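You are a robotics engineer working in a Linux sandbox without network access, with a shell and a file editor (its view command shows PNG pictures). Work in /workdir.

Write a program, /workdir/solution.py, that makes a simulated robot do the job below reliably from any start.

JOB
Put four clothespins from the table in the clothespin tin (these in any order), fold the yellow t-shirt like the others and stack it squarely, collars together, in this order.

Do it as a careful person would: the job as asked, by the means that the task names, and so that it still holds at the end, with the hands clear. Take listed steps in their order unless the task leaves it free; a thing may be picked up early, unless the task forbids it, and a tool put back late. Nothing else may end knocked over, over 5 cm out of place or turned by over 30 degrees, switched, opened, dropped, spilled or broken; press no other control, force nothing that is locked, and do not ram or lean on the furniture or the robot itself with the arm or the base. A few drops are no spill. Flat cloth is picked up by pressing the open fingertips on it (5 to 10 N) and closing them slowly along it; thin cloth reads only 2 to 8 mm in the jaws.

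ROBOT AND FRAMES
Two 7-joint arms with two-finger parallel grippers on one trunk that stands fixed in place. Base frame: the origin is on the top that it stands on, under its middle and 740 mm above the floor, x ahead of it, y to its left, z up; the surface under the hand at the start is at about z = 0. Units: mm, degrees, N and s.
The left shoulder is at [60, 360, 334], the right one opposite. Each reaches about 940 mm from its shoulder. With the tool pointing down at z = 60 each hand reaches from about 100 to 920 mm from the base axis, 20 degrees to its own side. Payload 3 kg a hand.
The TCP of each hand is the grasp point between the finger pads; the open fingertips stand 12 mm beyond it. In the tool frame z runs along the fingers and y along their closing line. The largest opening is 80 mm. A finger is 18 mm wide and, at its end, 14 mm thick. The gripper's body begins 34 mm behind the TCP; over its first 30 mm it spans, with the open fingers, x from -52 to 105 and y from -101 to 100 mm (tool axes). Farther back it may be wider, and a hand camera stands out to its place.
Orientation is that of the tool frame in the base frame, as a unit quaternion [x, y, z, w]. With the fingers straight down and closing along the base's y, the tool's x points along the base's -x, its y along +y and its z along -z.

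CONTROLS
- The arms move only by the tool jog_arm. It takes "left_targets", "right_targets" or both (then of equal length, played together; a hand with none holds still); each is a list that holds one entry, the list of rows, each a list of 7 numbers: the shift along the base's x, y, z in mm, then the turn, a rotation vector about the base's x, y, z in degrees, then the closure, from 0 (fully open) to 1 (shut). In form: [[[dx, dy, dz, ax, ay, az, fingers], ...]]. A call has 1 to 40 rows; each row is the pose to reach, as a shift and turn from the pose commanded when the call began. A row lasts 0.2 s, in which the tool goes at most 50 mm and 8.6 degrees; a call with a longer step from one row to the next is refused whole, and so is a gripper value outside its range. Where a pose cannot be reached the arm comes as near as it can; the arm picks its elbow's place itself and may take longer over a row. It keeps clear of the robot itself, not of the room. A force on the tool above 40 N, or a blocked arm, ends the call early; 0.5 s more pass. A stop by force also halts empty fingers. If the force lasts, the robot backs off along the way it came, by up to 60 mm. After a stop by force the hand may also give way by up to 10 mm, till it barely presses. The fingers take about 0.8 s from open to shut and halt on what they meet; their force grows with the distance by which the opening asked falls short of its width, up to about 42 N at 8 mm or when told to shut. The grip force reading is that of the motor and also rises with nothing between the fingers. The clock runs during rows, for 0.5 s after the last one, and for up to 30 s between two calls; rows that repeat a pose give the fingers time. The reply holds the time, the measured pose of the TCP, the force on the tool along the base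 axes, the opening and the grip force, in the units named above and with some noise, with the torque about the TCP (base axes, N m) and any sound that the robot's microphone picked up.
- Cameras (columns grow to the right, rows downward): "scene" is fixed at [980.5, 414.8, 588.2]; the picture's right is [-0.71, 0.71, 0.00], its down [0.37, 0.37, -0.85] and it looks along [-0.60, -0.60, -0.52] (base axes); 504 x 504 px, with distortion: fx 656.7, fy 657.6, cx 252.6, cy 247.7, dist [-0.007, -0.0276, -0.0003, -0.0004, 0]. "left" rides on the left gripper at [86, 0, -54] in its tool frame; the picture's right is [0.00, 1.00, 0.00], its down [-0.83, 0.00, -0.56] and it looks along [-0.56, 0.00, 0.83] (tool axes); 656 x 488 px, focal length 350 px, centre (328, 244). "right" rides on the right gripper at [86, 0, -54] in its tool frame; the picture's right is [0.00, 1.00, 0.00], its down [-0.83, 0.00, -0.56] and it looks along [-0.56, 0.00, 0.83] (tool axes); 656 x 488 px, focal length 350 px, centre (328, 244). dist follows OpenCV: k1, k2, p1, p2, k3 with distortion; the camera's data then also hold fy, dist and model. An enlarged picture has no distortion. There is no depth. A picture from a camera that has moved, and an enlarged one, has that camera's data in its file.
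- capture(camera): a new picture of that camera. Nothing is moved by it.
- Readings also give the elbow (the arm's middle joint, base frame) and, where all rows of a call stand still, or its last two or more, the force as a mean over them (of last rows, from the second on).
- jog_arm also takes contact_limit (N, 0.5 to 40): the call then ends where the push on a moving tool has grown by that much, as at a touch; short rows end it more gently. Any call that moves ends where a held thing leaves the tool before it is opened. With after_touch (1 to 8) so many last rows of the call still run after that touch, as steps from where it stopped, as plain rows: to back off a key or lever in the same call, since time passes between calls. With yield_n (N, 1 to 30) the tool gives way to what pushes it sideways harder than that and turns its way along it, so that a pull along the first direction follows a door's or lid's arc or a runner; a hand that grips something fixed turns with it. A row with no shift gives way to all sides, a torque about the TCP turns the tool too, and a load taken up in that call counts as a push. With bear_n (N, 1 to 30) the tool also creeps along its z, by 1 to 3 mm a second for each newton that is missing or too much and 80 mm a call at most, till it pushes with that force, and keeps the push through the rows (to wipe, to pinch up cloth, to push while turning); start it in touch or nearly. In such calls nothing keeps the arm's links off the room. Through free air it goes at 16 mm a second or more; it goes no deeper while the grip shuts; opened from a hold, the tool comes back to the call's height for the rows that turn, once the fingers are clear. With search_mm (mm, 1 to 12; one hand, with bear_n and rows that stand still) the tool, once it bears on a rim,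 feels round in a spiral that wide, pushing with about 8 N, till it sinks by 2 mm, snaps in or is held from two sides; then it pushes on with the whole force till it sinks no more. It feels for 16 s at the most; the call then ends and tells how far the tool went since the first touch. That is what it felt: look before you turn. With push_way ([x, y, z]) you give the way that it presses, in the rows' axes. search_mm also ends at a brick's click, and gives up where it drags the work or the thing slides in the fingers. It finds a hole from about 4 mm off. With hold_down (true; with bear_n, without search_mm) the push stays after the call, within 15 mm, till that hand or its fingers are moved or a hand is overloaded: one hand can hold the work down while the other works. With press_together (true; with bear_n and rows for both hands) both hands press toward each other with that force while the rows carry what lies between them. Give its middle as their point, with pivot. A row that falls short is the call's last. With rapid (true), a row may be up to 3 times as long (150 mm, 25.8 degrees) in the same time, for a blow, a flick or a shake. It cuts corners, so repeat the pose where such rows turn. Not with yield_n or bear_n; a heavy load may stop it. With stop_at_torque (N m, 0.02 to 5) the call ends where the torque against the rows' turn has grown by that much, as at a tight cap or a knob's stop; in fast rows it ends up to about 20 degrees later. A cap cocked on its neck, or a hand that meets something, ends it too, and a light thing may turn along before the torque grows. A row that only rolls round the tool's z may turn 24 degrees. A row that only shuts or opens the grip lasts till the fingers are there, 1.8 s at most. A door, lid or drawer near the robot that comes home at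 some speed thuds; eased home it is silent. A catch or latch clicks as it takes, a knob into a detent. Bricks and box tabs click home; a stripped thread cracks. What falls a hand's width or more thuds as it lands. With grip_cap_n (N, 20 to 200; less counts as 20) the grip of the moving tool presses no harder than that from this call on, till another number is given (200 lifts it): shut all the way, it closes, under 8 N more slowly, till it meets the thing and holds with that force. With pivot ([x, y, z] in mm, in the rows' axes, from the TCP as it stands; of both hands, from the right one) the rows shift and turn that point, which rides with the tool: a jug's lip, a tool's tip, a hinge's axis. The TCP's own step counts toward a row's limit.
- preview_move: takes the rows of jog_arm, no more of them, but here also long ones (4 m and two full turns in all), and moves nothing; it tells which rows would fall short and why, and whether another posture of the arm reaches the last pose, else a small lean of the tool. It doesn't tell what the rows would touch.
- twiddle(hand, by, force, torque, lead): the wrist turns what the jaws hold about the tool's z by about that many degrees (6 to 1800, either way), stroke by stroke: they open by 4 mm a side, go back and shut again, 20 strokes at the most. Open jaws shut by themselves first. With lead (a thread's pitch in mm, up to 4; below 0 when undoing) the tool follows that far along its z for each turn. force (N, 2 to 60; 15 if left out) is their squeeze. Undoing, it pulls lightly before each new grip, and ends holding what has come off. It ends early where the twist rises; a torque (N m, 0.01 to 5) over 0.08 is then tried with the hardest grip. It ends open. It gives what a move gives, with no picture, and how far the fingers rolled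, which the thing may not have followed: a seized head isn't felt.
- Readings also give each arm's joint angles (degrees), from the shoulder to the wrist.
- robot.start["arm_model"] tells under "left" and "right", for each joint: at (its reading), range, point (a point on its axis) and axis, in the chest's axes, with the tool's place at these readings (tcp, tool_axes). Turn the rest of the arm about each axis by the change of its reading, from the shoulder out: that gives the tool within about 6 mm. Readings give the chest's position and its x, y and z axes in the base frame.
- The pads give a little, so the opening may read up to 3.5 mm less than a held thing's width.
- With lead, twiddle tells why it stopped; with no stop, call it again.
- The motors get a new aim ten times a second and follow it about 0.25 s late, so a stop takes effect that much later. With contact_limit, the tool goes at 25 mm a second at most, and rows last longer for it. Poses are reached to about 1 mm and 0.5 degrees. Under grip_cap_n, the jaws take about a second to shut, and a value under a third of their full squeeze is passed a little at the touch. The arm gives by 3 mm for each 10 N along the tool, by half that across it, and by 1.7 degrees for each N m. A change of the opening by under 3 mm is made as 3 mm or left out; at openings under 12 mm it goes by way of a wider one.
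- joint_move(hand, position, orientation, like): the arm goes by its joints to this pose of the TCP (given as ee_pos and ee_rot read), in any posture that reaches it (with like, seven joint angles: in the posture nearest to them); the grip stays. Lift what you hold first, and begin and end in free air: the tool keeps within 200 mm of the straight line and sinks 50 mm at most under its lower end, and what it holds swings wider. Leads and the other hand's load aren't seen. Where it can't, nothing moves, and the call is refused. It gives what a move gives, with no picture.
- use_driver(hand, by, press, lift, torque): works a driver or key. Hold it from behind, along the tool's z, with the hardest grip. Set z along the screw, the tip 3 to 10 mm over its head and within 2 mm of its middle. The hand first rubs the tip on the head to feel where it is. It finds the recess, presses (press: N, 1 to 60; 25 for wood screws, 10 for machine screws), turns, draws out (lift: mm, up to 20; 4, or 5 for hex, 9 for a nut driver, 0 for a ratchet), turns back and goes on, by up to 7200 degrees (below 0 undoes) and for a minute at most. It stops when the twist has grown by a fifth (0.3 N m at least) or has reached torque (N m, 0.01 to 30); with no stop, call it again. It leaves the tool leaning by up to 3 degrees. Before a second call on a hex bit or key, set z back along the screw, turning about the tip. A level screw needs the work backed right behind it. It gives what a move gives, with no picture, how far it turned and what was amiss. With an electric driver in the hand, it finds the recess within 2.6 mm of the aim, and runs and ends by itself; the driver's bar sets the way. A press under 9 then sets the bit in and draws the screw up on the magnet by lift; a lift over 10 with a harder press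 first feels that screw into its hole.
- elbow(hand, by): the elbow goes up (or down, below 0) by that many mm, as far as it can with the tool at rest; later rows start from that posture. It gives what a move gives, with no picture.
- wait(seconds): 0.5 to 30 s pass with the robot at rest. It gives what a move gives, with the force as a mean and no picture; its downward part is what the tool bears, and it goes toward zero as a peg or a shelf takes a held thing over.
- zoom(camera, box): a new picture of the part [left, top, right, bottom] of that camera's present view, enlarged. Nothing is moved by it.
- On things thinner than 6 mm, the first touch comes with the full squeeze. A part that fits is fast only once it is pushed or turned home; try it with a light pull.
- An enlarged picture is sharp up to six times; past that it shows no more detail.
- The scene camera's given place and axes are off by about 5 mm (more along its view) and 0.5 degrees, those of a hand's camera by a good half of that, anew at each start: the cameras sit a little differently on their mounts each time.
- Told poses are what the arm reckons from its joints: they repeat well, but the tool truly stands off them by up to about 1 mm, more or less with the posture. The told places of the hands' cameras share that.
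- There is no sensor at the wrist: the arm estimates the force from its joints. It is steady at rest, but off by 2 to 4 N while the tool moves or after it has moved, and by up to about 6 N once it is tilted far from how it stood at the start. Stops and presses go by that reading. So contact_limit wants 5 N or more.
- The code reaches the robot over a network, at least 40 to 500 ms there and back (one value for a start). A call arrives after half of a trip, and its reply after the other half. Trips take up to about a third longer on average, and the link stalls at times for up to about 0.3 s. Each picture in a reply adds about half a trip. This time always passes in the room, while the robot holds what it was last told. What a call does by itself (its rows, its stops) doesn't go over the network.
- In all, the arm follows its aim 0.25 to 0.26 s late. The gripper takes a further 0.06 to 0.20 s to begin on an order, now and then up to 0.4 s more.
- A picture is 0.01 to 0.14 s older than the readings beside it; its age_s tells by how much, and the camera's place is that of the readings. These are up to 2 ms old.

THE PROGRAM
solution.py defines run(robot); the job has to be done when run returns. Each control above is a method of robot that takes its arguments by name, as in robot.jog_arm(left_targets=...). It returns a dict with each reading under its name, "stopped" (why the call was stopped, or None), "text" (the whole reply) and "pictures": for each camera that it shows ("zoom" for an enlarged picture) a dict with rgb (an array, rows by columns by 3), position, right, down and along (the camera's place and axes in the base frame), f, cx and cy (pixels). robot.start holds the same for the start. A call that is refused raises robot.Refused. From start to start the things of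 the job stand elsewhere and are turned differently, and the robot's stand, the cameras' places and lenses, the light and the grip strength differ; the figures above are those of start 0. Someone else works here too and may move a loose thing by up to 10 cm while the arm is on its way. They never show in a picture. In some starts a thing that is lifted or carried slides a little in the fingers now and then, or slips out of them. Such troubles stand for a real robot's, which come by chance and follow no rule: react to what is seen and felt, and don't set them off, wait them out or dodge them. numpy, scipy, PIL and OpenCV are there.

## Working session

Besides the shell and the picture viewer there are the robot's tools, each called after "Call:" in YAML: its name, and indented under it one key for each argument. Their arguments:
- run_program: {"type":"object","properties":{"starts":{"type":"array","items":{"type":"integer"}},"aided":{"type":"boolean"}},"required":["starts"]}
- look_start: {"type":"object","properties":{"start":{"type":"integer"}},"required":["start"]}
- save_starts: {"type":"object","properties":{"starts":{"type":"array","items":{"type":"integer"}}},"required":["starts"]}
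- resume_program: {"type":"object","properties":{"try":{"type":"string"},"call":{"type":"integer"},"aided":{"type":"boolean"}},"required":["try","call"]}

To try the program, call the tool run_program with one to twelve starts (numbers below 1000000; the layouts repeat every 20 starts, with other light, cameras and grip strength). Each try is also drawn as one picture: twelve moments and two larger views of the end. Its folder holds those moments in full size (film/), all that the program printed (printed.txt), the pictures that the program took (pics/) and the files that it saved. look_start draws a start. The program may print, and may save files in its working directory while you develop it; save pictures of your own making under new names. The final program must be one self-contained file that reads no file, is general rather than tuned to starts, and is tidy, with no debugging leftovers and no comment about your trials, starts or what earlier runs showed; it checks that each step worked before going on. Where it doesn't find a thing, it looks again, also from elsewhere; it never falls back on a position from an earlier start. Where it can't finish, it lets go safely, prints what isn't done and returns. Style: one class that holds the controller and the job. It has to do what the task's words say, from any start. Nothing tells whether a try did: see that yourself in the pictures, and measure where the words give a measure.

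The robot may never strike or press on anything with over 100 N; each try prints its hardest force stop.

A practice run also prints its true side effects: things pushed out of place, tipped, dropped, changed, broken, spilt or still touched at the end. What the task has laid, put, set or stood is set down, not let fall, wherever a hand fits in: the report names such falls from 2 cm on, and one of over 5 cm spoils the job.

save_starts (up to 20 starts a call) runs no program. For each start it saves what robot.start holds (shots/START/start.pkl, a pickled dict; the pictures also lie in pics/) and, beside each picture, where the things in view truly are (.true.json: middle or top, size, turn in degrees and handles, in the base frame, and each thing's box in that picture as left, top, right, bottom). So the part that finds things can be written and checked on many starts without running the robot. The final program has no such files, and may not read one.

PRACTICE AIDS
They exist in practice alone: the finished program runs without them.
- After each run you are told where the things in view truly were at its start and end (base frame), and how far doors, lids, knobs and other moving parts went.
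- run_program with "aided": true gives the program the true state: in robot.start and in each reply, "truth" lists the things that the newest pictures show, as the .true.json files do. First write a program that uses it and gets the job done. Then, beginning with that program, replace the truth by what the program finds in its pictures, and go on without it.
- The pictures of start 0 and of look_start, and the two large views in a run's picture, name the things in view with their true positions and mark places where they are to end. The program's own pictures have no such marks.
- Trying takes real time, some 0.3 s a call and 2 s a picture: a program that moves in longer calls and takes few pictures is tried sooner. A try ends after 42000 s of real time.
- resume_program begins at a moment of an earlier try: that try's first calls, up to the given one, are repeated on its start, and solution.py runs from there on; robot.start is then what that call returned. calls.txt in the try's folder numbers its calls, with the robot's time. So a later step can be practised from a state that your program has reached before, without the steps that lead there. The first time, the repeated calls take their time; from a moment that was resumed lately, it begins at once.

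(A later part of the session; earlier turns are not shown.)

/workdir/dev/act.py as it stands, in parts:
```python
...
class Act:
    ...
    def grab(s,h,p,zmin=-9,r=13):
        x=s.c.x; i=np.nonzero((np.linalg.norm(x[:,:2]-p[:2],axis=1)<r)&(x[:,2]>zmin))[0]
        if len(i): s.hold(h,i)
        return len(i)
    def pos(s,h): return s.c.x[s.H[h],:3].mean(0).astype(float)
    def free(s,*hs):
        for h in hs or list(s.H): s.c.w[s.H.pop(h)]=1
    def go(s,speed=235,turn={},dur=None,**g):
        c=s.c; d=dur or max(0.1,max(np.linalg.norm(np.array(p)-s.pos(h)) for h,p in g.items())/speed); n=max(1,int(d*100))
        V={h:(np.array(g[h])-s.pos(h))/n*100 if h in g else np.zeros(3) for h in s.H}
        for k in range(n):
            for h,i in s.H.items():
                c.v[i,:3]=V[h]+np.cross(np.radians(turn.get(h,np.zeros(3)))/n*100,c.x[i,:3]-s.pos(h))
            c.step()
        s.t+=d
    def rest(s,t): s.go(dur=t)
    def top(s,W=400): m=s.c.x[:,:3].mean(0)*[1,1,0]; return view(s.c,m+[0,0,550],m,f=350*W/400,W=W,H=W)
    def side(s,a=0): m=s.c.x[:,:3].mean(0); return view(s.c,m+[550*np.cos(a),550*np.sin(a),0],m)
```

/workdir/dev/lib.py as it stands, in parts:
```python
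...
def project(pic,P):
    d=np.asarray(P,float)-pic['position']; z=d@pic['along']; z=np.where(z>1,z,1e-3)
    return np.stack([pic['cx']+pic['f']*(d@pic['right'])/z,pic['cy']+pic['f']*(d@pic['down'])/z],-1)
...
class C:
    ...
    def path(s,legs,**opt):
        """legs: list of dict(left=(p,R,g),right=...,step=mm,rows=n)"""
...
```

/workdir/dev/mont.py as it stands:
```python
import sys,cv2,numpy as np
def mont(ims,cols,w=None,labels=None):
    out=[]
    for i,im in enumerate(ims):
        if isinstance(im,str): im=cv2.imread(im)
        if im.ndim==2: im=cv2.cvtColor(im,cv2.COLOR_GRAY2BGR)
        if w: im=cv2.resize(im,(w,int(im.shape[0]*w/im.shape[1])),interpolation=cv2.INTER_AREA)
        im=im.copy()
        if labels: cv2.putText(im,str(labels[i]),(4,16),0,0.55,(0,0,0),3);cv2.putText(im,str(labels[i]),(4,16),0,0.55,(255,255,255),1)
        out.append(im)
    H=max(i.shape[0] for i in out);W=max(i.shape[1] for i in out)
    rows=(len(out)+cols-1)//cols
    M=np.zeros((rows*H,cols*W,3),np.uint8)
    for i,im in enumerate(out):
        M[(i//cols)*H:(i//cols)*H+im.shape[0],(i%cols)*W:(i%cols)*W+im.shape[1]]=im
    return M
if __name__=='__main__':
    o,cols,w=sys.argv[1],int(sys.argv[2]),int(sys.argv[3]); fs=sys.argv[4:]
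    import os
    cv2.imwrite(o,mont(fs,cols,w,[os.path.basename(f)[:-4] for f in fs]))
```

View /tmp/a.png

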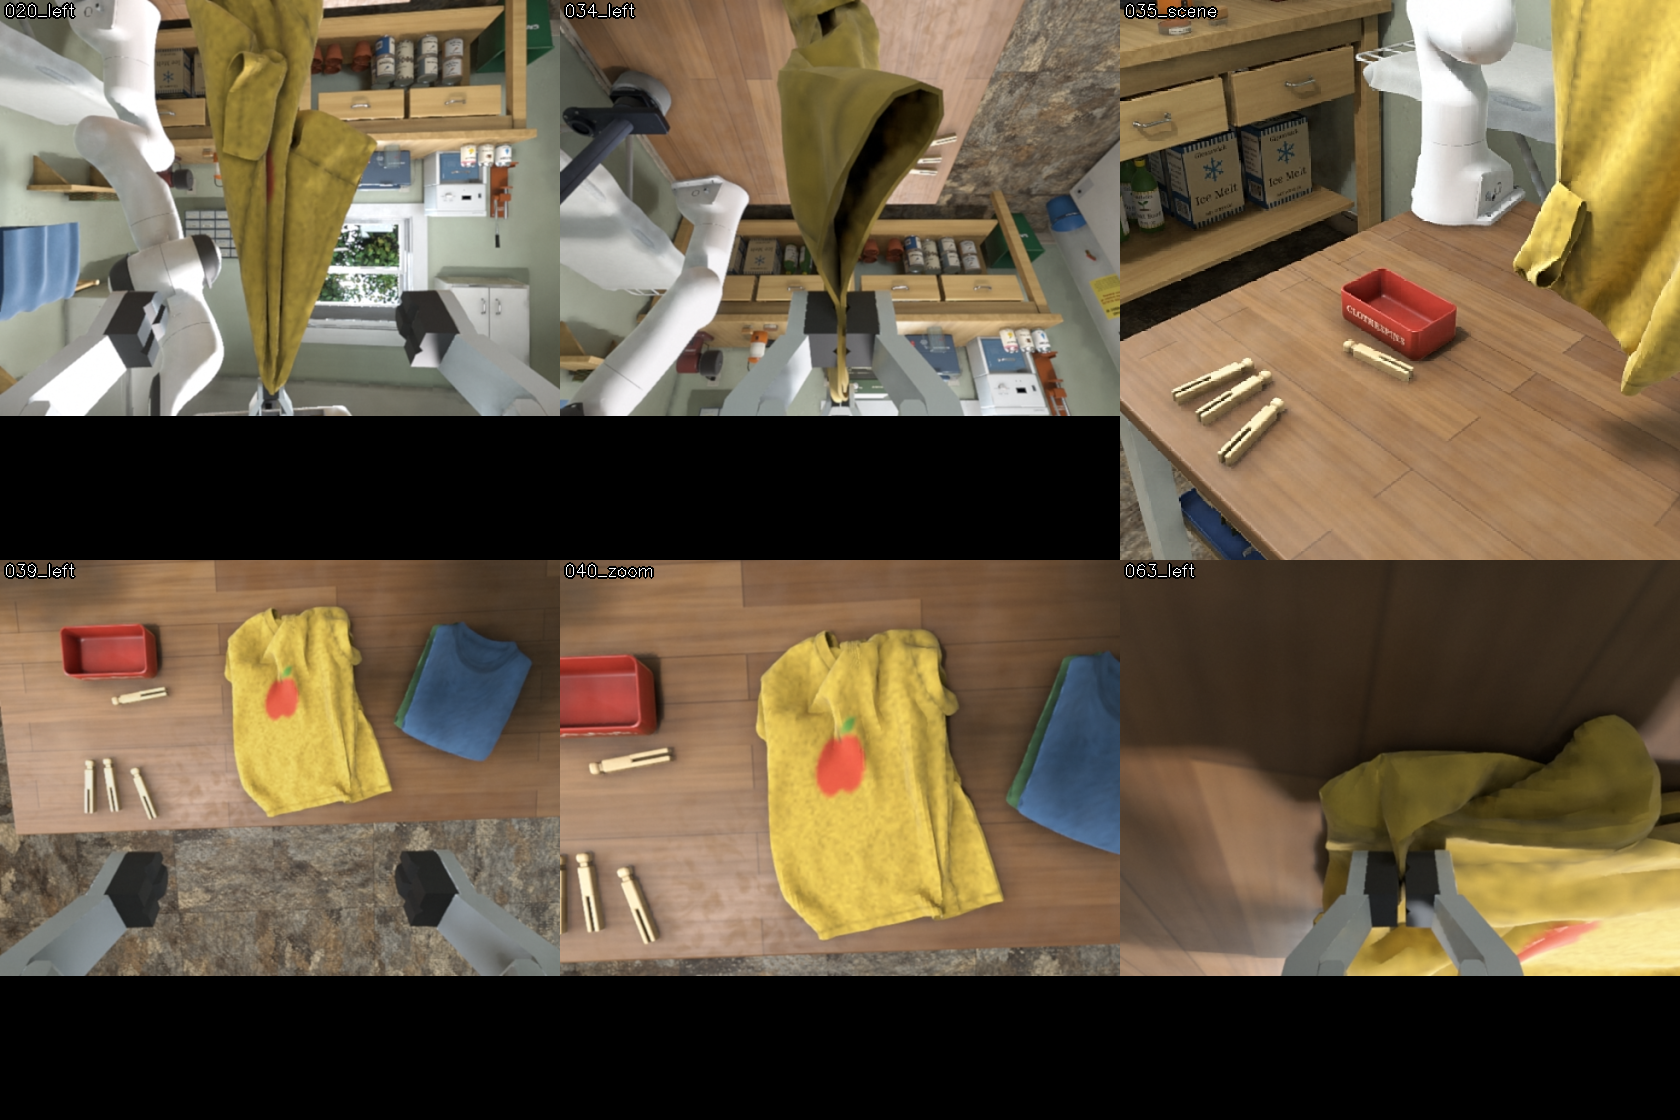

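View /workdir/runs/006_start0/film.png

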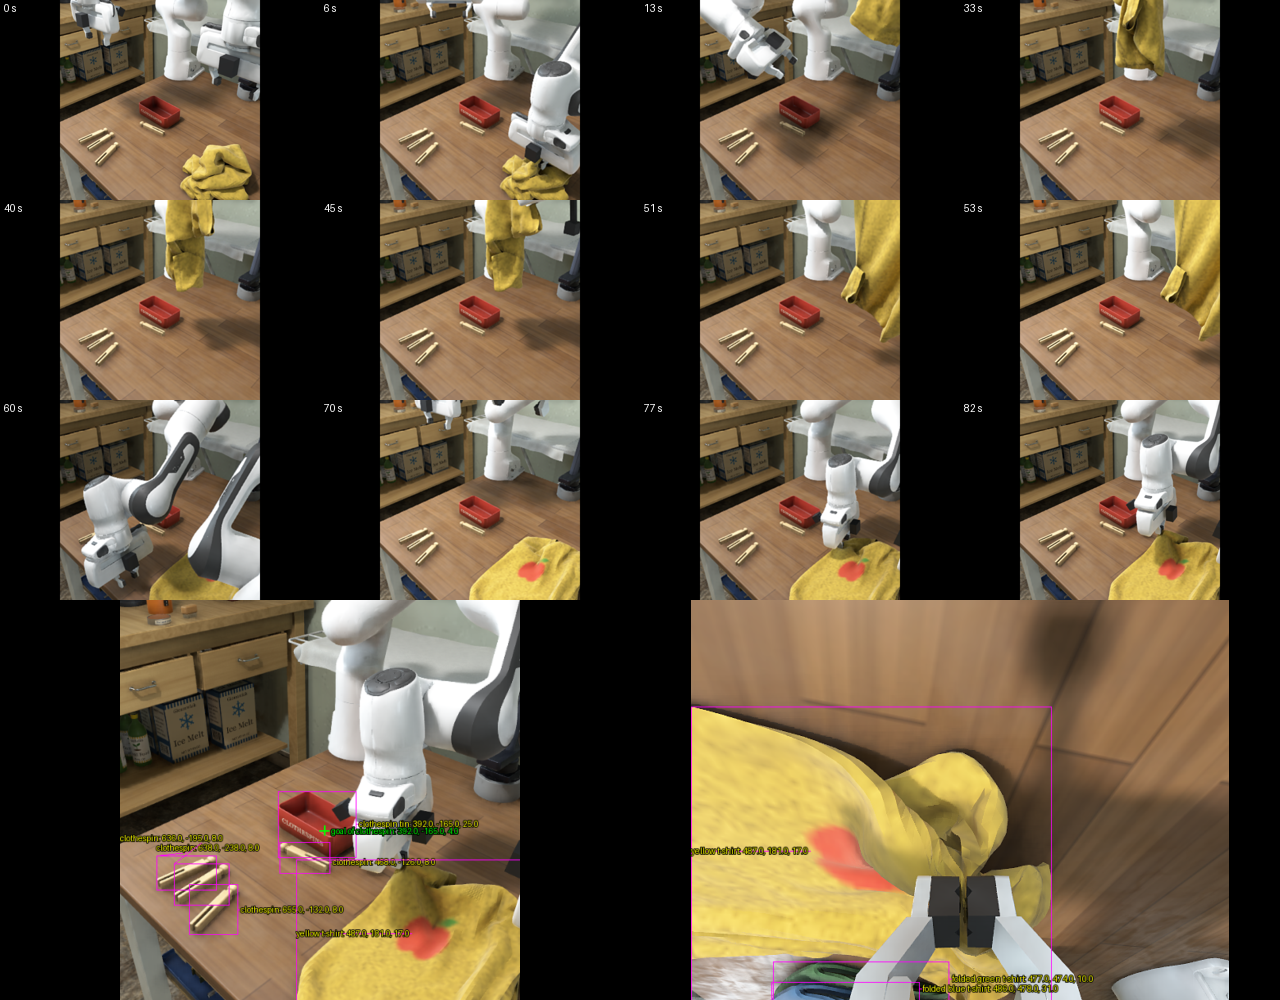

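```bash
cd /workdir
cat > /tmp/t4.py <<'E'
import sys,time,pickle;sys.path.insert(0,'/workdir/dev')
from act import *
from multiprocessing import Pool
def arc(a,goals,h,n=8,speed=200):
    st={k:a.pos(k) for k in goals}
    for i in range(1,n+1):
        t=i/n; s=(1-np.cos(np.pi*t))/2
        a.go(speed=speed,**{k:st[k]+(np.array(g)-st[k])*s+[0,0,h*np.sin(np.pi*t)] for k,g in goals.items()})
def job(cc):
    a=Act(c=cc);c=a.c;ims=[]
    c.x[:,2]=8-c.x[:,2]; c.x[:,0]*=-1; a.rest(0.3)
    for sg in (1,-1):
        a.grab('l',np.array([sg*160,14]));a.grab('r',np.array([sg*158,400]))
        arc(a,dict(l=[sg*(180-160),14,16],r=[sg*(180-158),400,16]),55); a.free(); a.rest(0.4); ims.append(a.top())
    a.grab('l',np.array([75,420]));a.grab('r',np.array([-75,420]))
    arc(a,dict(l=[75,12,35],r=[-75,12,35]),150,n=12); a.free(); a.rest(0.5); ims.append(a.top()); x0=c.x.copy()
    print(cc,c.x.min(0),c.x.max(0))
    pickle.dump(c.x,open(f'/tmp/packet{cc}.pkl','wb'))
    y=c.x[:,1].max()-14; a.grab('l',np.array([0,y])); a.go(l=[0,y-60,270],speed=200); a.rest(0.7); ims+=[a.side(np.pi/2),a.side(0)]
    a.go(l=[0,y-20,205]);a.go(l=[0,y+60,150]); a.go(l=[0,y+200,20]); a.free(); a.rest(.5); ims.append(a.top())
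    return ims
with Pool(2) as p: R=p.map(job,[8,10,13,16])
cv2.imwrite('/tmp/a.png',mont(sum(R,[]),6,300))
E
time python3 /tmp/t4.py
```

```text
8 [-146.808    -25.47305    1.         0.     ] [106.53956 195.9268   49.63174   0.     ]
16 [-87.582504 -31.468096   1.         0.      ] [108.74606  198.64877   40.755924   0.      ]
10 [-126.86127   -31.957378    1.          0.      ] [111.00079  193.69511   46.830463   0.      ]
13 [-111.09061   -33.934723    1.          0.      ] [ 87.282974 194.27878   60.062572   0.      ]
real	0m25.722s
user	0m49.350s
sys	0m0.217s
```

View /tmp/a.png

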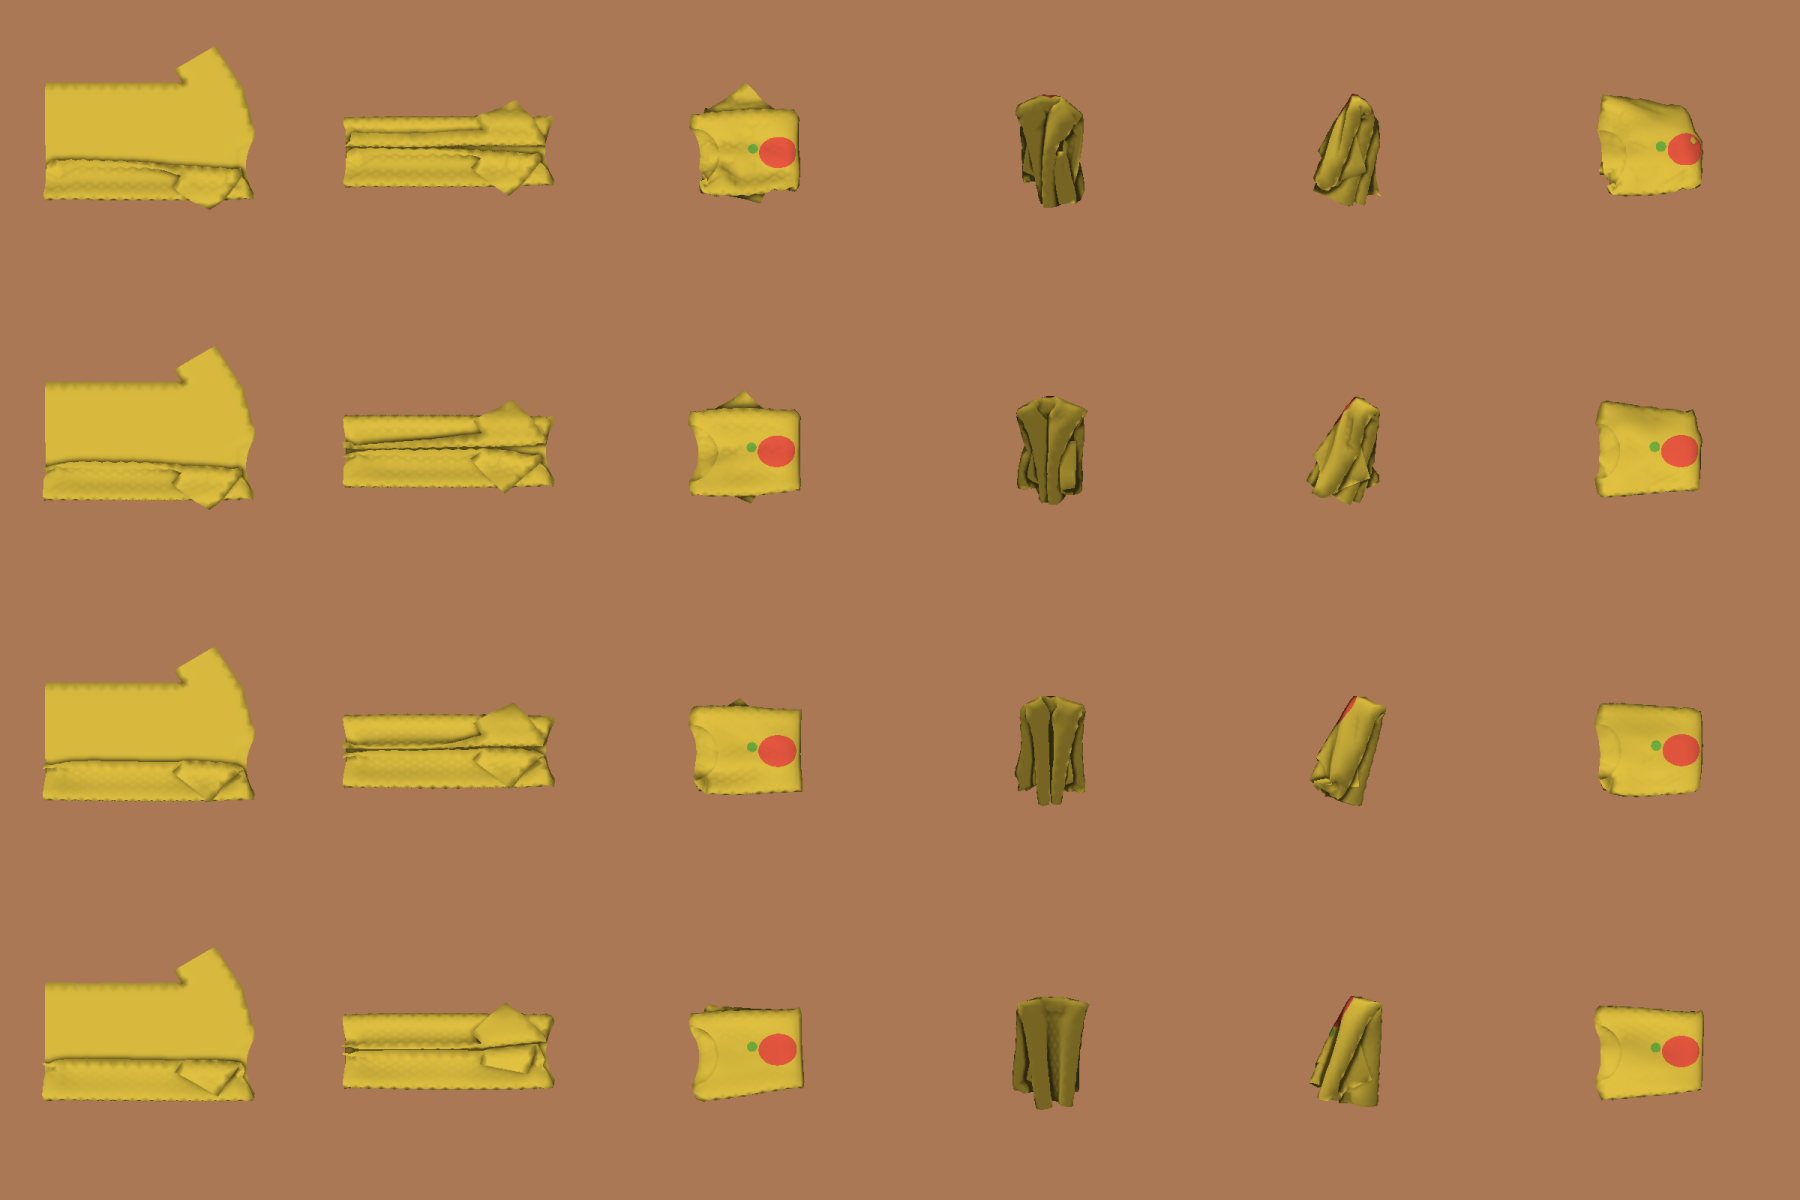

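```bash
cd /workdir; cat > /tmp/t5.py <<'E'
import sys,time,pickle;sys.path.insert(0,'/workdir/dev')
from act import *
from multiprocessing import Pool
def unit(v): return v/np.linalg.norm(v)
def heap(a,rs):
    c=a.c; i=rs.randint(c.nv); a.grab('l',c.x[i]); p=a.pos('l')
    a.go(l=[0,0,560],speed=450); a.rest(0.4); a.go(l=[rs.randn()*20,rs.randn()*20,110],speed=300); a.free(); a.rest(0.6)
def tip(a,d,inset=14):
    P=a.c.x[:,:2]; s=P@d; t=P[s>s.max()-4].mean(0); e=unit(P[np.linalg.norm(P-t,axis=1)<45].mean(0)-t); return t+e*inset
def strip(a,h,top,sg):
    a.go(**{h:a.pos(h)*[1,1,0]+[0,0,200]},speed=400);a.go(**{h:[0,-sg*330,top]},speed=400); a.go(**{h:[0,sg*270,15]},speed=235); a.rest(0.2)
    return tip(a,np.array([0,-sg]))
def uv(a,h): 
    U=a.c.UV[a.H[h],:2]; o=[]
    for u in U:
        if all(np.linalg.norm(u-v)>45 for v in o): o.append(u)
    return [tuple(map(int,u)) for u in o]
def geo(a):
    A=a.c.UV[a.H['l'],:2];B=a.c.UV[a.H['r'],:2]; return np.linalg.norm(A[:,None]-B,axis=-1).min()+14
def lay(a,L):
    a.go(l=[-200,L/2,470],r=[-200,-L/2,470],speed=400);a.rest(0.3);a.go(l=[-100,L/2,330],r=[-100,-L/2,330]);a.go(l=[150,L/2,80],r=[150,-L/2,80]);a.go(l=[330,L/2,15],r=[330,-L/2,15])
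def job(seed):
    rs=np.random.RandomState(seed);a=Act(c=rs.uniform(10,14));c=a.c;ims=[]
    heap(a,rs)
    i=c.x[:,2].argmax(); a.grab('l',c.x[i],c.x[i,2]-30,18); s=str(seed); h,o,sg='l','r',1
    for k in range(4):
        t=strip(a,h,450 if k==0 else 540,sg); a.grab(o,t); L=np.linalg.norm(a.pos(h)[:2]-t); s+=f' | {L:.0f} {uv(a,o)}'
        if k and L>460: break
        if k<3: a.free(h); h,o,sg=o,h,-sg
    ims.append(a.top())
    lay(a,min(geo(a),L+15)-10); ims.append(a.top())
    t=tip(a,np.array([-1,0])); k='l' if t[1]>0 else 'r'; a.free(k); a.rest(0.3); a.grab(k,t); s+=f' || {uv(a,"l")} {uv(a,"r")} {geo(a):.0f}'
    lay(a,geo(a)-10); a.free(); a.rest(0.4); ims.append(a.top())
    pickle.dump(c.x,open(f'/tmp/open{seed}.pkl','wb'))
    print(s,flush=True);return ims
with Pool(2) as p: R=p.map(job,range(16))
cv2.imwrite('/tmp/a.png',mont(sum(R,[]),9,220))
E
time python3 /tmp/t5.py
```

```text
0 | 278 [(240, 342)] | 465 [(-172, 15), (-125, 0)] || [(-198, 387)] [(240, 342)] 435
4 | 192 [(-248, 355)] | 446 [(218, 305), (157, 26)] | 449 [(-235, 363)] | 499 [(156, 0)] || [(248, 355)] [(-235, 363)] 475
1 | 278 [(210, 352), (165, 378)] | 438 [(-172, 30), (-62, 0), (-120, 13)] | 453 [(211, 379), (147, 416)] | 473 [(-172, 15)] || [(-235, 363)] [(211, 379), (147, 416)] 387
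5 | 331 [(-235, 363)] | 451 [(93, 0), (140, 0), (235, 363)] | 440 [(-211, 379), (-240, 342)] | 444 [(172, 30), (217, 365)] || [(-125, 0)] [(-211, 379), (-240, 342)] 356
6 | 254 [(235, 363), (147, 416)] | 461 [(-172, 75), (-156, 0), (-105, 13)] || [(-235, 363)] [(235, 363), (147, 416)] 401
8 | 305 [(235, 363)] | 515 [(-156, 0)] || [(-235, 363)] [(235, 363)] 464
7 | 279 [(-172, 30)] | 491 [(240, 342), (195, 378)] || [(240, 342), (195, 378)] [(-235, 363)] 435
9 | 286 [(156, 0)] | 473 [(-187, 365)] || [(-187, 365)] [(248, 355)] 408
12 | 274 [(156, 0)] | 475 [(-240, 342)] || [(-240, 342)] [(235, 363)] 450
14 | 301 [(-235, 363)] | 474 [(140, 0)] || [(235, 363)] [(-235, 363)] 464
13 | 323 [(240, 342)] | 505 [(-172, 15)] || [(-186, 395), (-240, 342)] [(240, 342)] 420
15 | 391 [(-172, 15)] | 499 [(210, 352)] || [(210, 352)] [(-235, 363)] 460multiprocessing.pool.RemoteTraceback: 
"""
Traceback (most recent call last):
  File "/tmp/t5.py", line 27, in job
    t=strip(a,h,450 if k==0 else 540,sg); a.grab(o,t); L=np.linalg.norm(a.pos(h)[:2]-t); s+=f' | {L:.0f} {uv(a,o)}'
                                                                                                          ~~^^^^^
  File "/tmp/t5.py", line 14, in uv
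    U=a.c.UV[a.H[h],:2]; o=[]
             ~~~^^^
KeyError: 'r'
"""

The above exception was the direct cause of the following exception:

Traceback (most recent call last):
  File "/tmp/t5.py", line 36, in <module>
    with Pool(2) as p: R=p.map(job,range(16))
                         ~~~~~^^^^^^^^^^^^^^^
KeyError: 'r'

real	2m58.917s
user	5m49.007s
sys	0m0.180s
```

View /tmp/a.png

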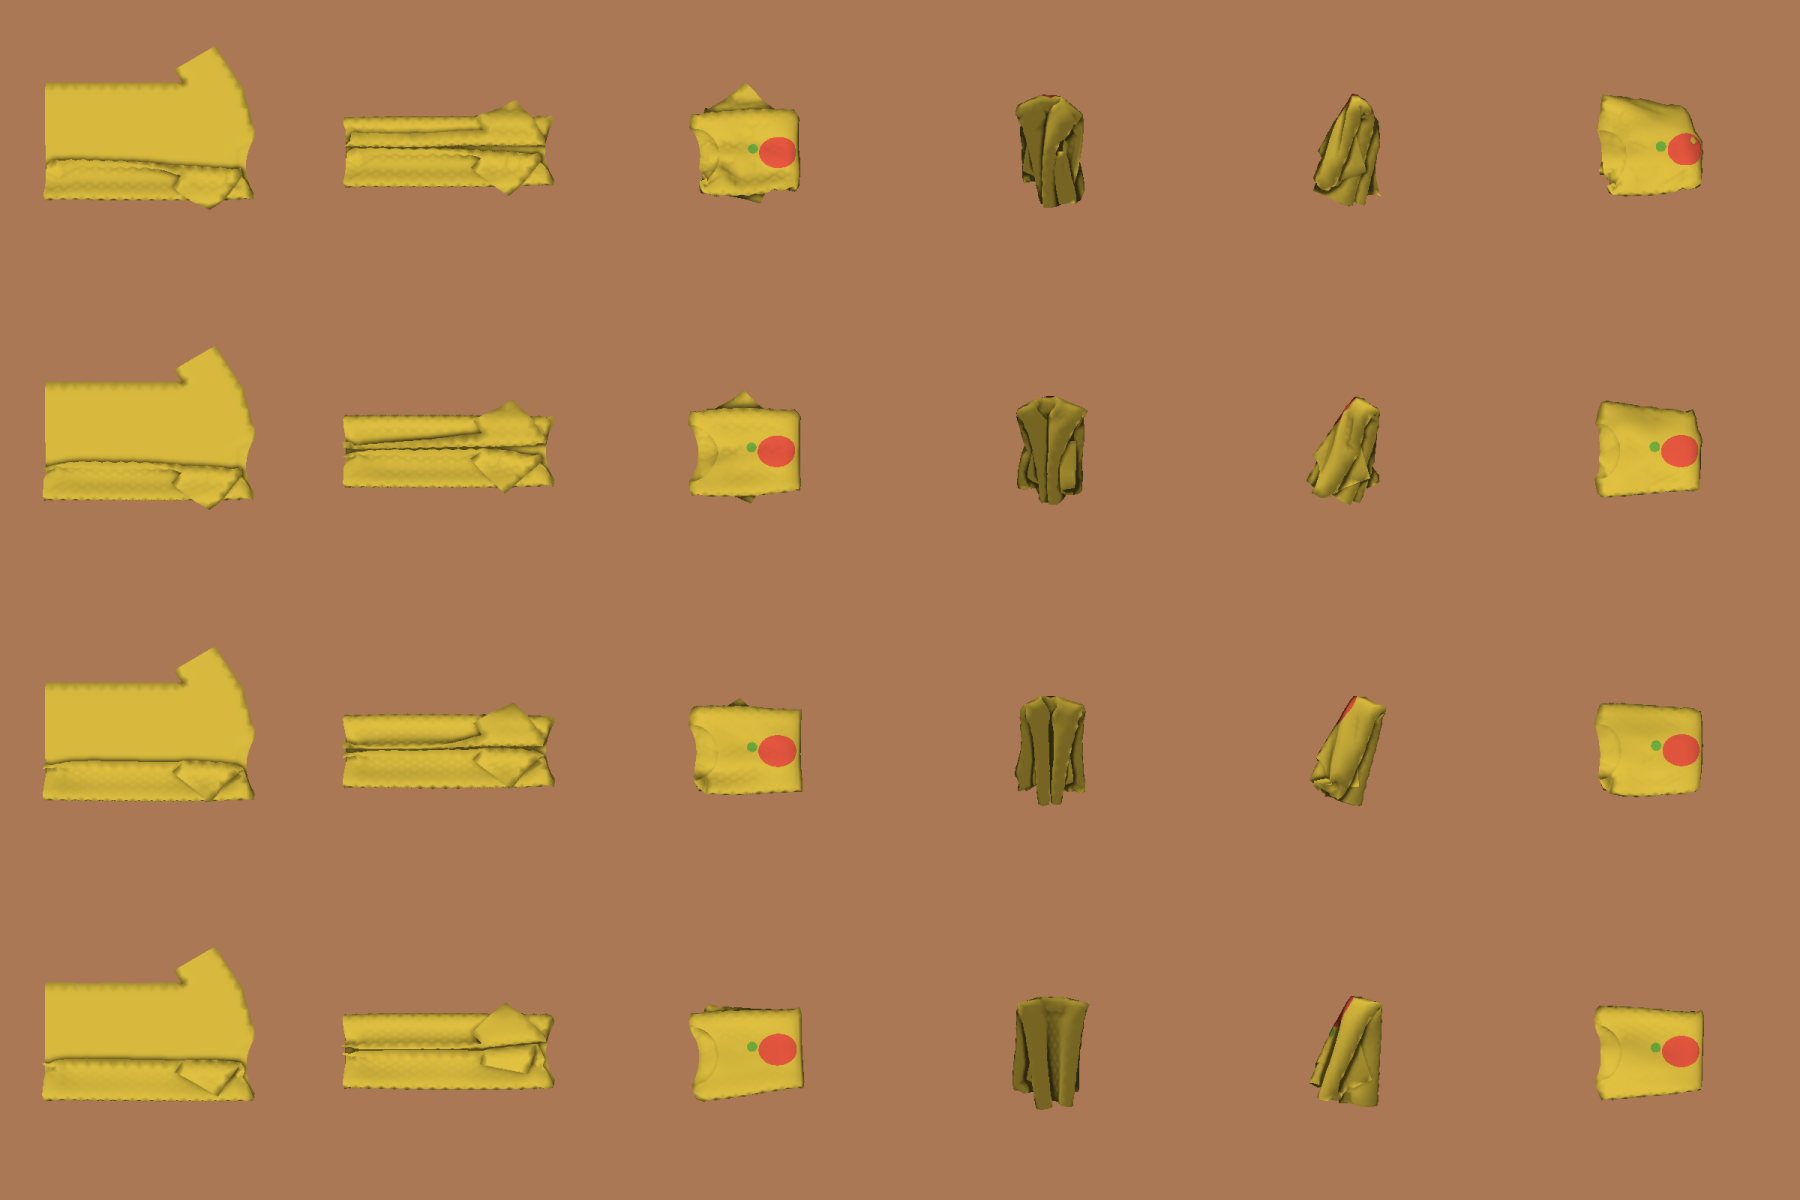

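```bash
cd /workdir; python3 - <<'E'
import sys,pickle,glob;sys.path.insert(0,'/workdir/dev')
from act import *
a=Act();ims=[];lab=[]
for f in sorted(glob.glob('/tmp/open*.pkl')):
    a.c.x[:]=pickle.load(open(f,'rb')); ims.append(a.top()); lab.append(f[9:-4])
cv2.imwrite('/tmp/b.png',mont(ims,6,280,lab))
E
```

```text
(no output)
```

View /tmp/b.png

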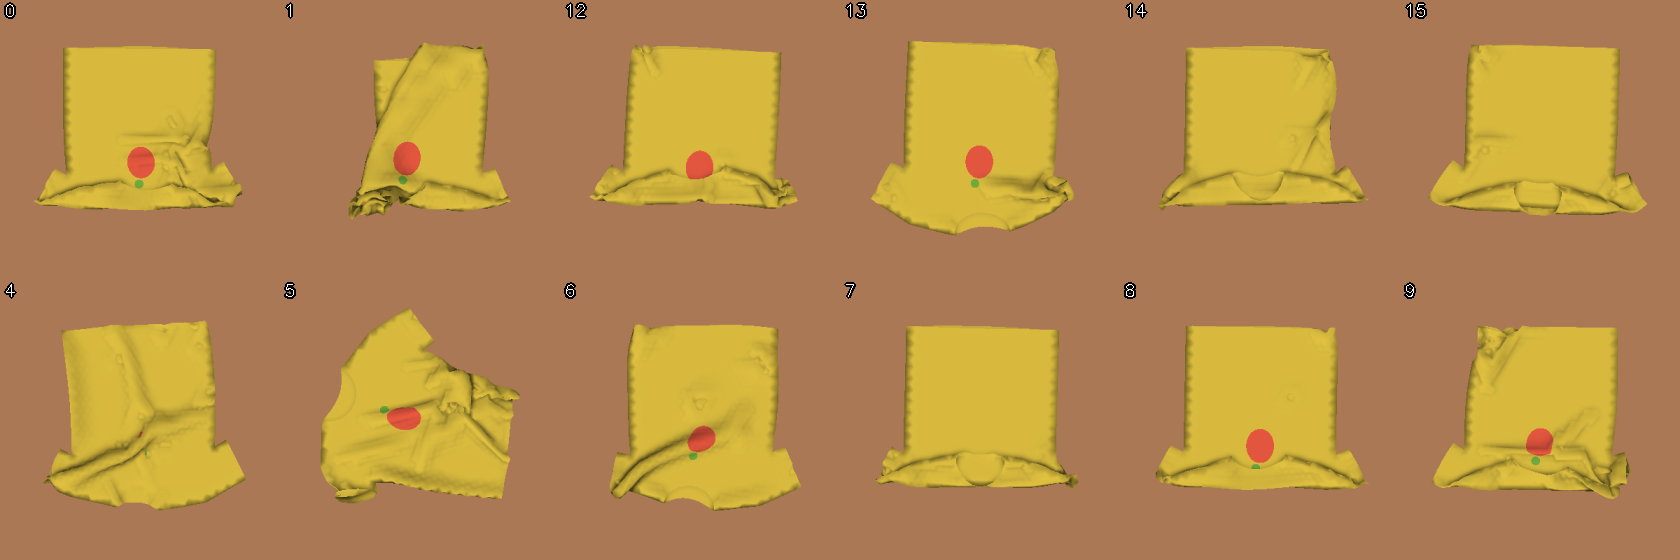

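```bash
cd /workdir
python3 dev/mont.py /tmp/a.png 5 380 shots/{0..19}/pics/000_right.png; ls shots/0/pics; python3 - <<'E'
import pickle,json
s=pickle.load(open('/workdir/shots/0/start.pkl','rb'))
print(s.keys())
for h in ('left','right'):
    m=s['arm_model'][h]; print(m if not isinstance(m,dict) else {k:v for k,v in m.items()})
print(json.dumps(json.load(open('/workdir/shots/0/pics/000_scene.true.json')))[:3000])
print({k:(v if k!='rgb' else v.shape) for k,v in s['pictures']['left'].items()})
E
tail -5 runs/006_start0/calls.txt | cut -c1-300
```

```text
000_left.json
000_left.png
000_left.true.json
000_right.json
000_right.png
000_right.true.json
000_scene.json
000_scene.png
000_scene.true.json
dict_keys(['stopped', 'text', 'clock', 'left_ee_pos', 'left_ee_rot', 'left_wrist_force', 'left_torque', 'left_grip_width', 'left_grip_force', 'left_joint angles', 'left_elbow', 'right_ee_pos', 'right_ee_rot', 'right_wrist_force', 'right_torque', 'right_grip_width', 'right_grip_force', 'right_joint angles', 'right_elbow', 'chest position', 'chest axes', 'pictures', 'arm_model'])
{'at': [10.78, -11.39, 11.45, 134.73, 2.76, 56.5, 20.51], 'range': [[-164.0, 164.0], [-99.0, 99.0], [-164.0, 164.0], [6.0, 174.0], [-164.0, 164.0], [-33.0, 179.0], [-209.0, 119.0]], 'point': [[60.0, 360.0, 0.0], [60.0, 360.0, 0.0], [-1.3, 371.7, 309.8], [73.5, 340.8, 325.8], [414.6, 209.0, 182.3], [414.6, 209.0, 182.3], [496.9, 178.1, 75.3]], 'axis': [[0.0, 0.0, -1.0], [0.187, 0.9824, 0.0], [0.194, -0.0369, -0.9803], [0.3745, 0.9264, 0.0392], [-0.7807, 0.2922, 0.5525], [0.3499, 0.9368, -0.0009], [0.0009, 0.0007, 1.0]], 'slides': [False, False, False, False, False, False, False], 'tcp': [496.8, 178.0, -24.7], 'tool_axes': [[-1.0, -0.0005, 0.0009], [-0.0005, 1.0, -0.0007], [-0.0009, -0.0007, -1.0]]}
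{'at': [5.47, -8.21, 3.64, 129.09, 0.61, 59.11, 8.77], 'range': [[-164.0, 164.0], [-99.0, 99.0], [-164.0, 164.0], [6.0, 174.0], [-164.0, 164.0], [-33.0, 179.0], [-209.0, 119.0]], 'point': [[60.0, -360.0, 0.0], [60.0, -360.0, 0.0], [15.1, -364.3, 312.8], [95.7, -351.3, 324.6], [463.1, -293.9, 198.2], [463.1, -293.9, 198.2], [550.1, -280.4, 91.2]], 'axis': [[0.0, 0.0, 1.0], [-0.0953, 0.9955, 0.0], [-0.1421, -0.0136, 0.9898], [-0.1576, 0.9875, -0.0091], [0.8481, 0.1306, -0.5135], [-0.1522, 0.9884, 0.0001], [-0.0001, 0.0001, -1.0]], 'slides': [False, False, False, False, False, False, False], 'tcp': [550.1, -280.4, -8.8], 'tool_axes': [[-1.0, 0.0004, 0.0001], [0.0004, 1.0, 0.0001], [-0.0001, 0.0001, -1.0]]}
{"time_s": 0.0, "things": [{"name": "clothespin", "centre": [655.0, -132.0, 8.0], "size": [106.0, 16.0, 16.0], "yaw": 17.0, "tilt": 0, "foot_top_z": [0.0, 16.0], "box": [87, 358, 148, 421]}, {"name": "clothespin", "centre": [638.0, -238.0, 8.0], "size": [106.0, 16.0, 16.0], "yaw": -6.0, "tilt": 0, "foot_top_z": [0.0, 16.0], "box": [46, 322, 121, 365]}, {"name": "clothespin", "centre": [636.0, -195.0, 8.0], "size": [106.0, 16.0, 16.0], "yaw": 4.0, "tilt": 0, "foot_top_z": [0.0, 16.0], "box": [68, 332, 137, 384]}, {"name": "clothespin", "centre": [468.0, -126.0, 8.0], "size": [106.0, 16.0, 16.0], "yaw": 98.0, "tilt": 0, "foot_top_z": [0.0, 16.0], "box": [201, 305, 264, 344]}, {"name": "yellow t-shirt", "centre": [491.0, 170.0, 34.0], "corners": [[595.0, 155.0, 2.0], [500.0, 271.0, 10.0], [397.0, 178.0, 61.0], [499.0, 68.0, 12.0]], "top_z": 112.0, "own_corners": [[499.0, 208.0, 2.0], [512.0, 151.0, 2.0], [503.0, 71.0, 1.0], [435.0, 207.0, 1.0]], "lies_open": 0.18, "neck": [492.0, 132.0, 54.0], "box": [303, 363, 483, 508]}, {"name": "clothespin tin", "centre": [392.0, -165.0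, 25.0], "size": [150.0, 85.0, 50.0], "yaw": 89.0, "tilt": 0, "foot_top_z": [0.0, 50.0], "box": [199, 241, 303, 324]}, {"name": "folded blue t-shirt", "centre": [486.0, 478.0, 31.0], "size": [189.0, 229.0, 21.0], "yaw": 67.0, "tilt": 0, "foot_top_z": [21.0, 42.0]}, {"name": "folded green t-shirt", "centre": [477.0, 474.0, 10.0], "size": [189.0, 229.0, 21.0], "yaw": 65.0, "tilt": 0, "foot_top_z": [-2.0, 22.0]}]}
{'position': array([409.7, 178.4, 362.7]), 'right': array([-9.0e-04,  1.0e+00, -1.3e-03]), 'down': array([0.8269, 0.0014, 0.5623]), 'along': array([ 5.623e-01, -6.000e-04, -8.269e-01]), 'f': 350.0, 'cx': 328.0, 'cy': 244.0, 'age_s': 0.022, 'rgb': (488, 656, 3)}
48 71.0 s preview_move
49 77.2 s jog_arm
50 80.2 s jog_arm
51 80.6 s capture
52 82.2 s jog_arm
```

View /tmp/a.png

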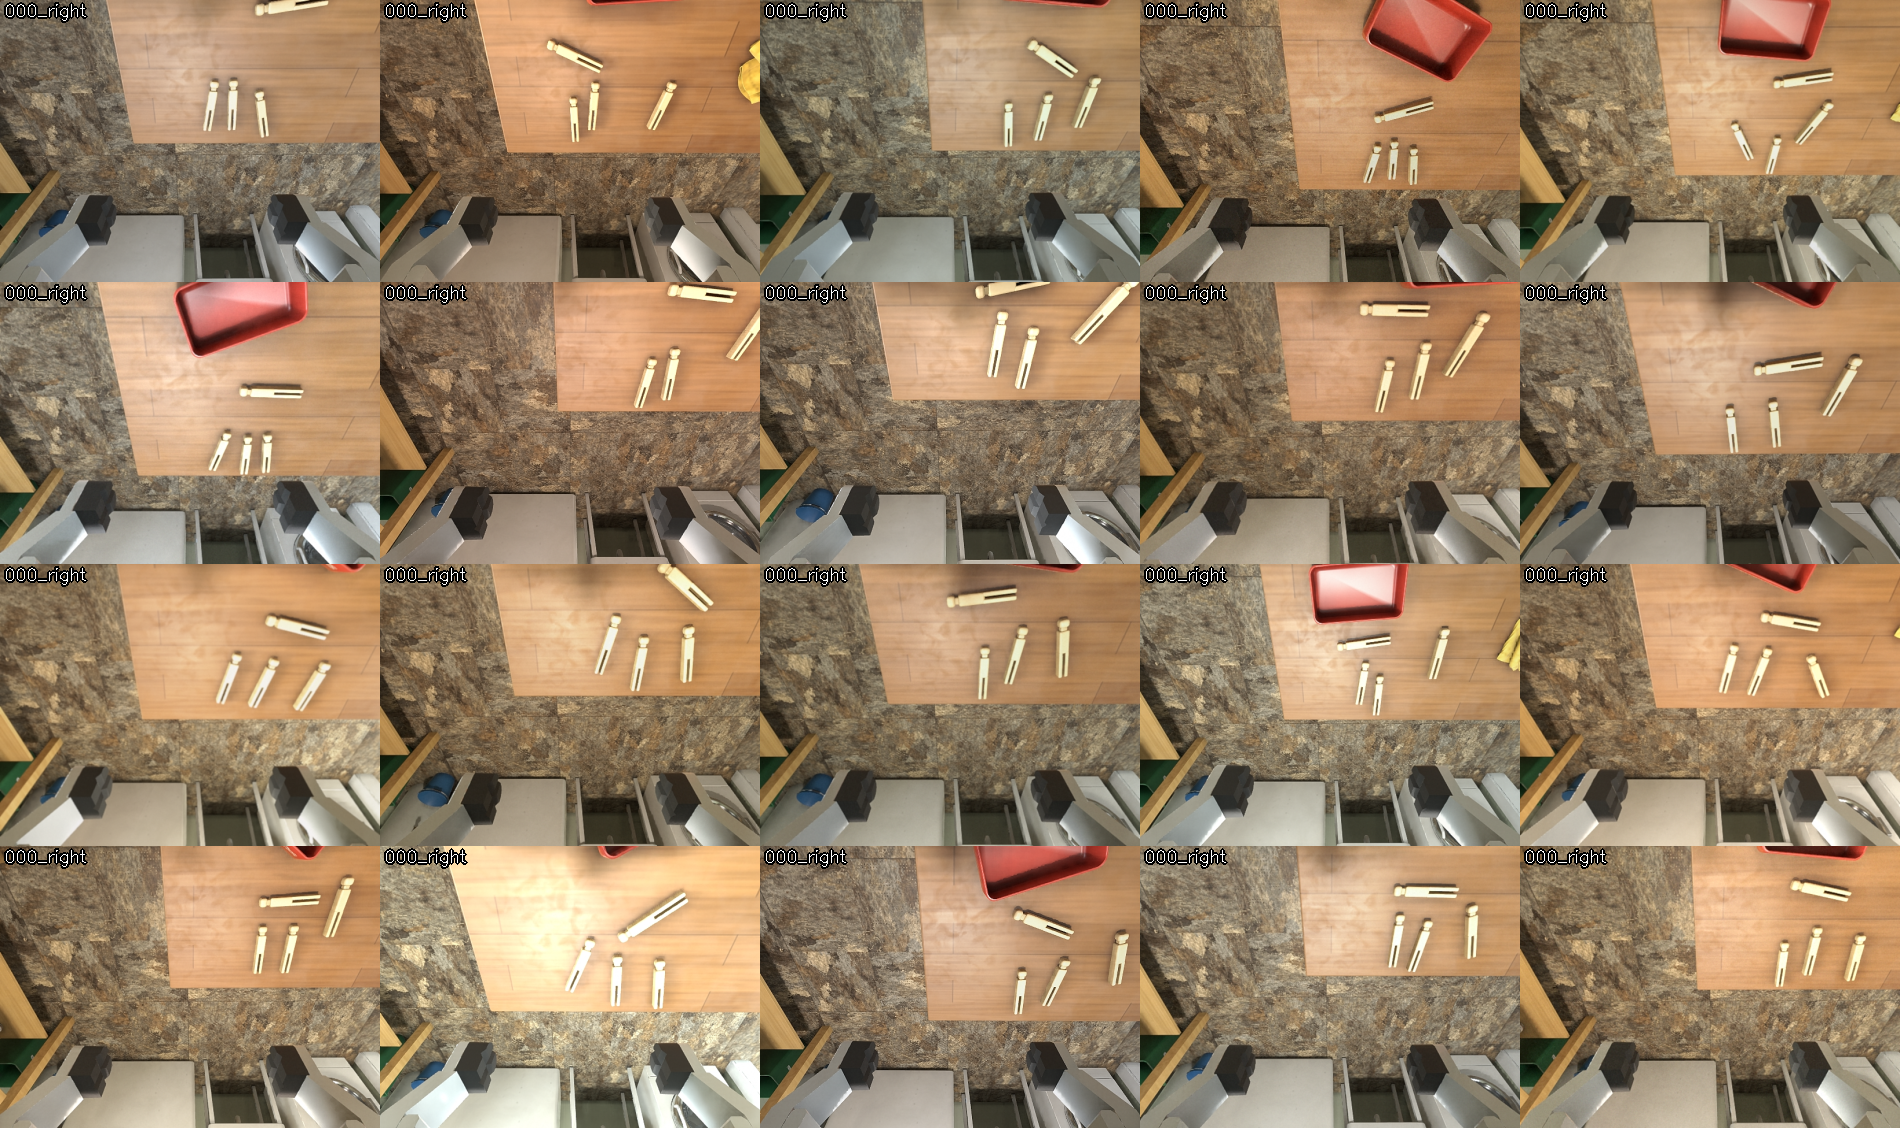

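```bash
cd /workdir; cat > /tmp/t6.py <<'E'
import sys,pickle;sys.path.insert(0,'/workdir/dev')
from lib import *
from mont import mont
ims=[]
X,Y=np.meshgrid(np.arange(300,800,2.),np.arange(-480,760,2.),indexing='ij')
for k in range(20):
    s=pickle.load(open(f'shots/{k}/start.pkl','rb')); im=np.zeros(X.shape+(3,),np.uint8)
    for c in ('scene','left','right'):
        p=s['pictures'][c]; uv=project(p,np.stack([X,Y,0*X],-1)).astype(np.float32)
        w=cv2.remap(p['rgb'],uv[...,0],uv[...,1],cv2.INTER_LINEAR); ok=w.sum(-1)>0; im[ok]=w[ok]
    im=im[...,::-1].copy()
    cv2.line(im,(0,210),(620,210),(255,0,0),1); cv2.line(im,(40,0),(40,250),(255,0,0),1)
    ims.append(im)
cv2.imwrite('/tmp/a.png',mont(ims,3,None,list(range(20))))
E
python3 /tmp/t6.py
```

```text
(no output)
```

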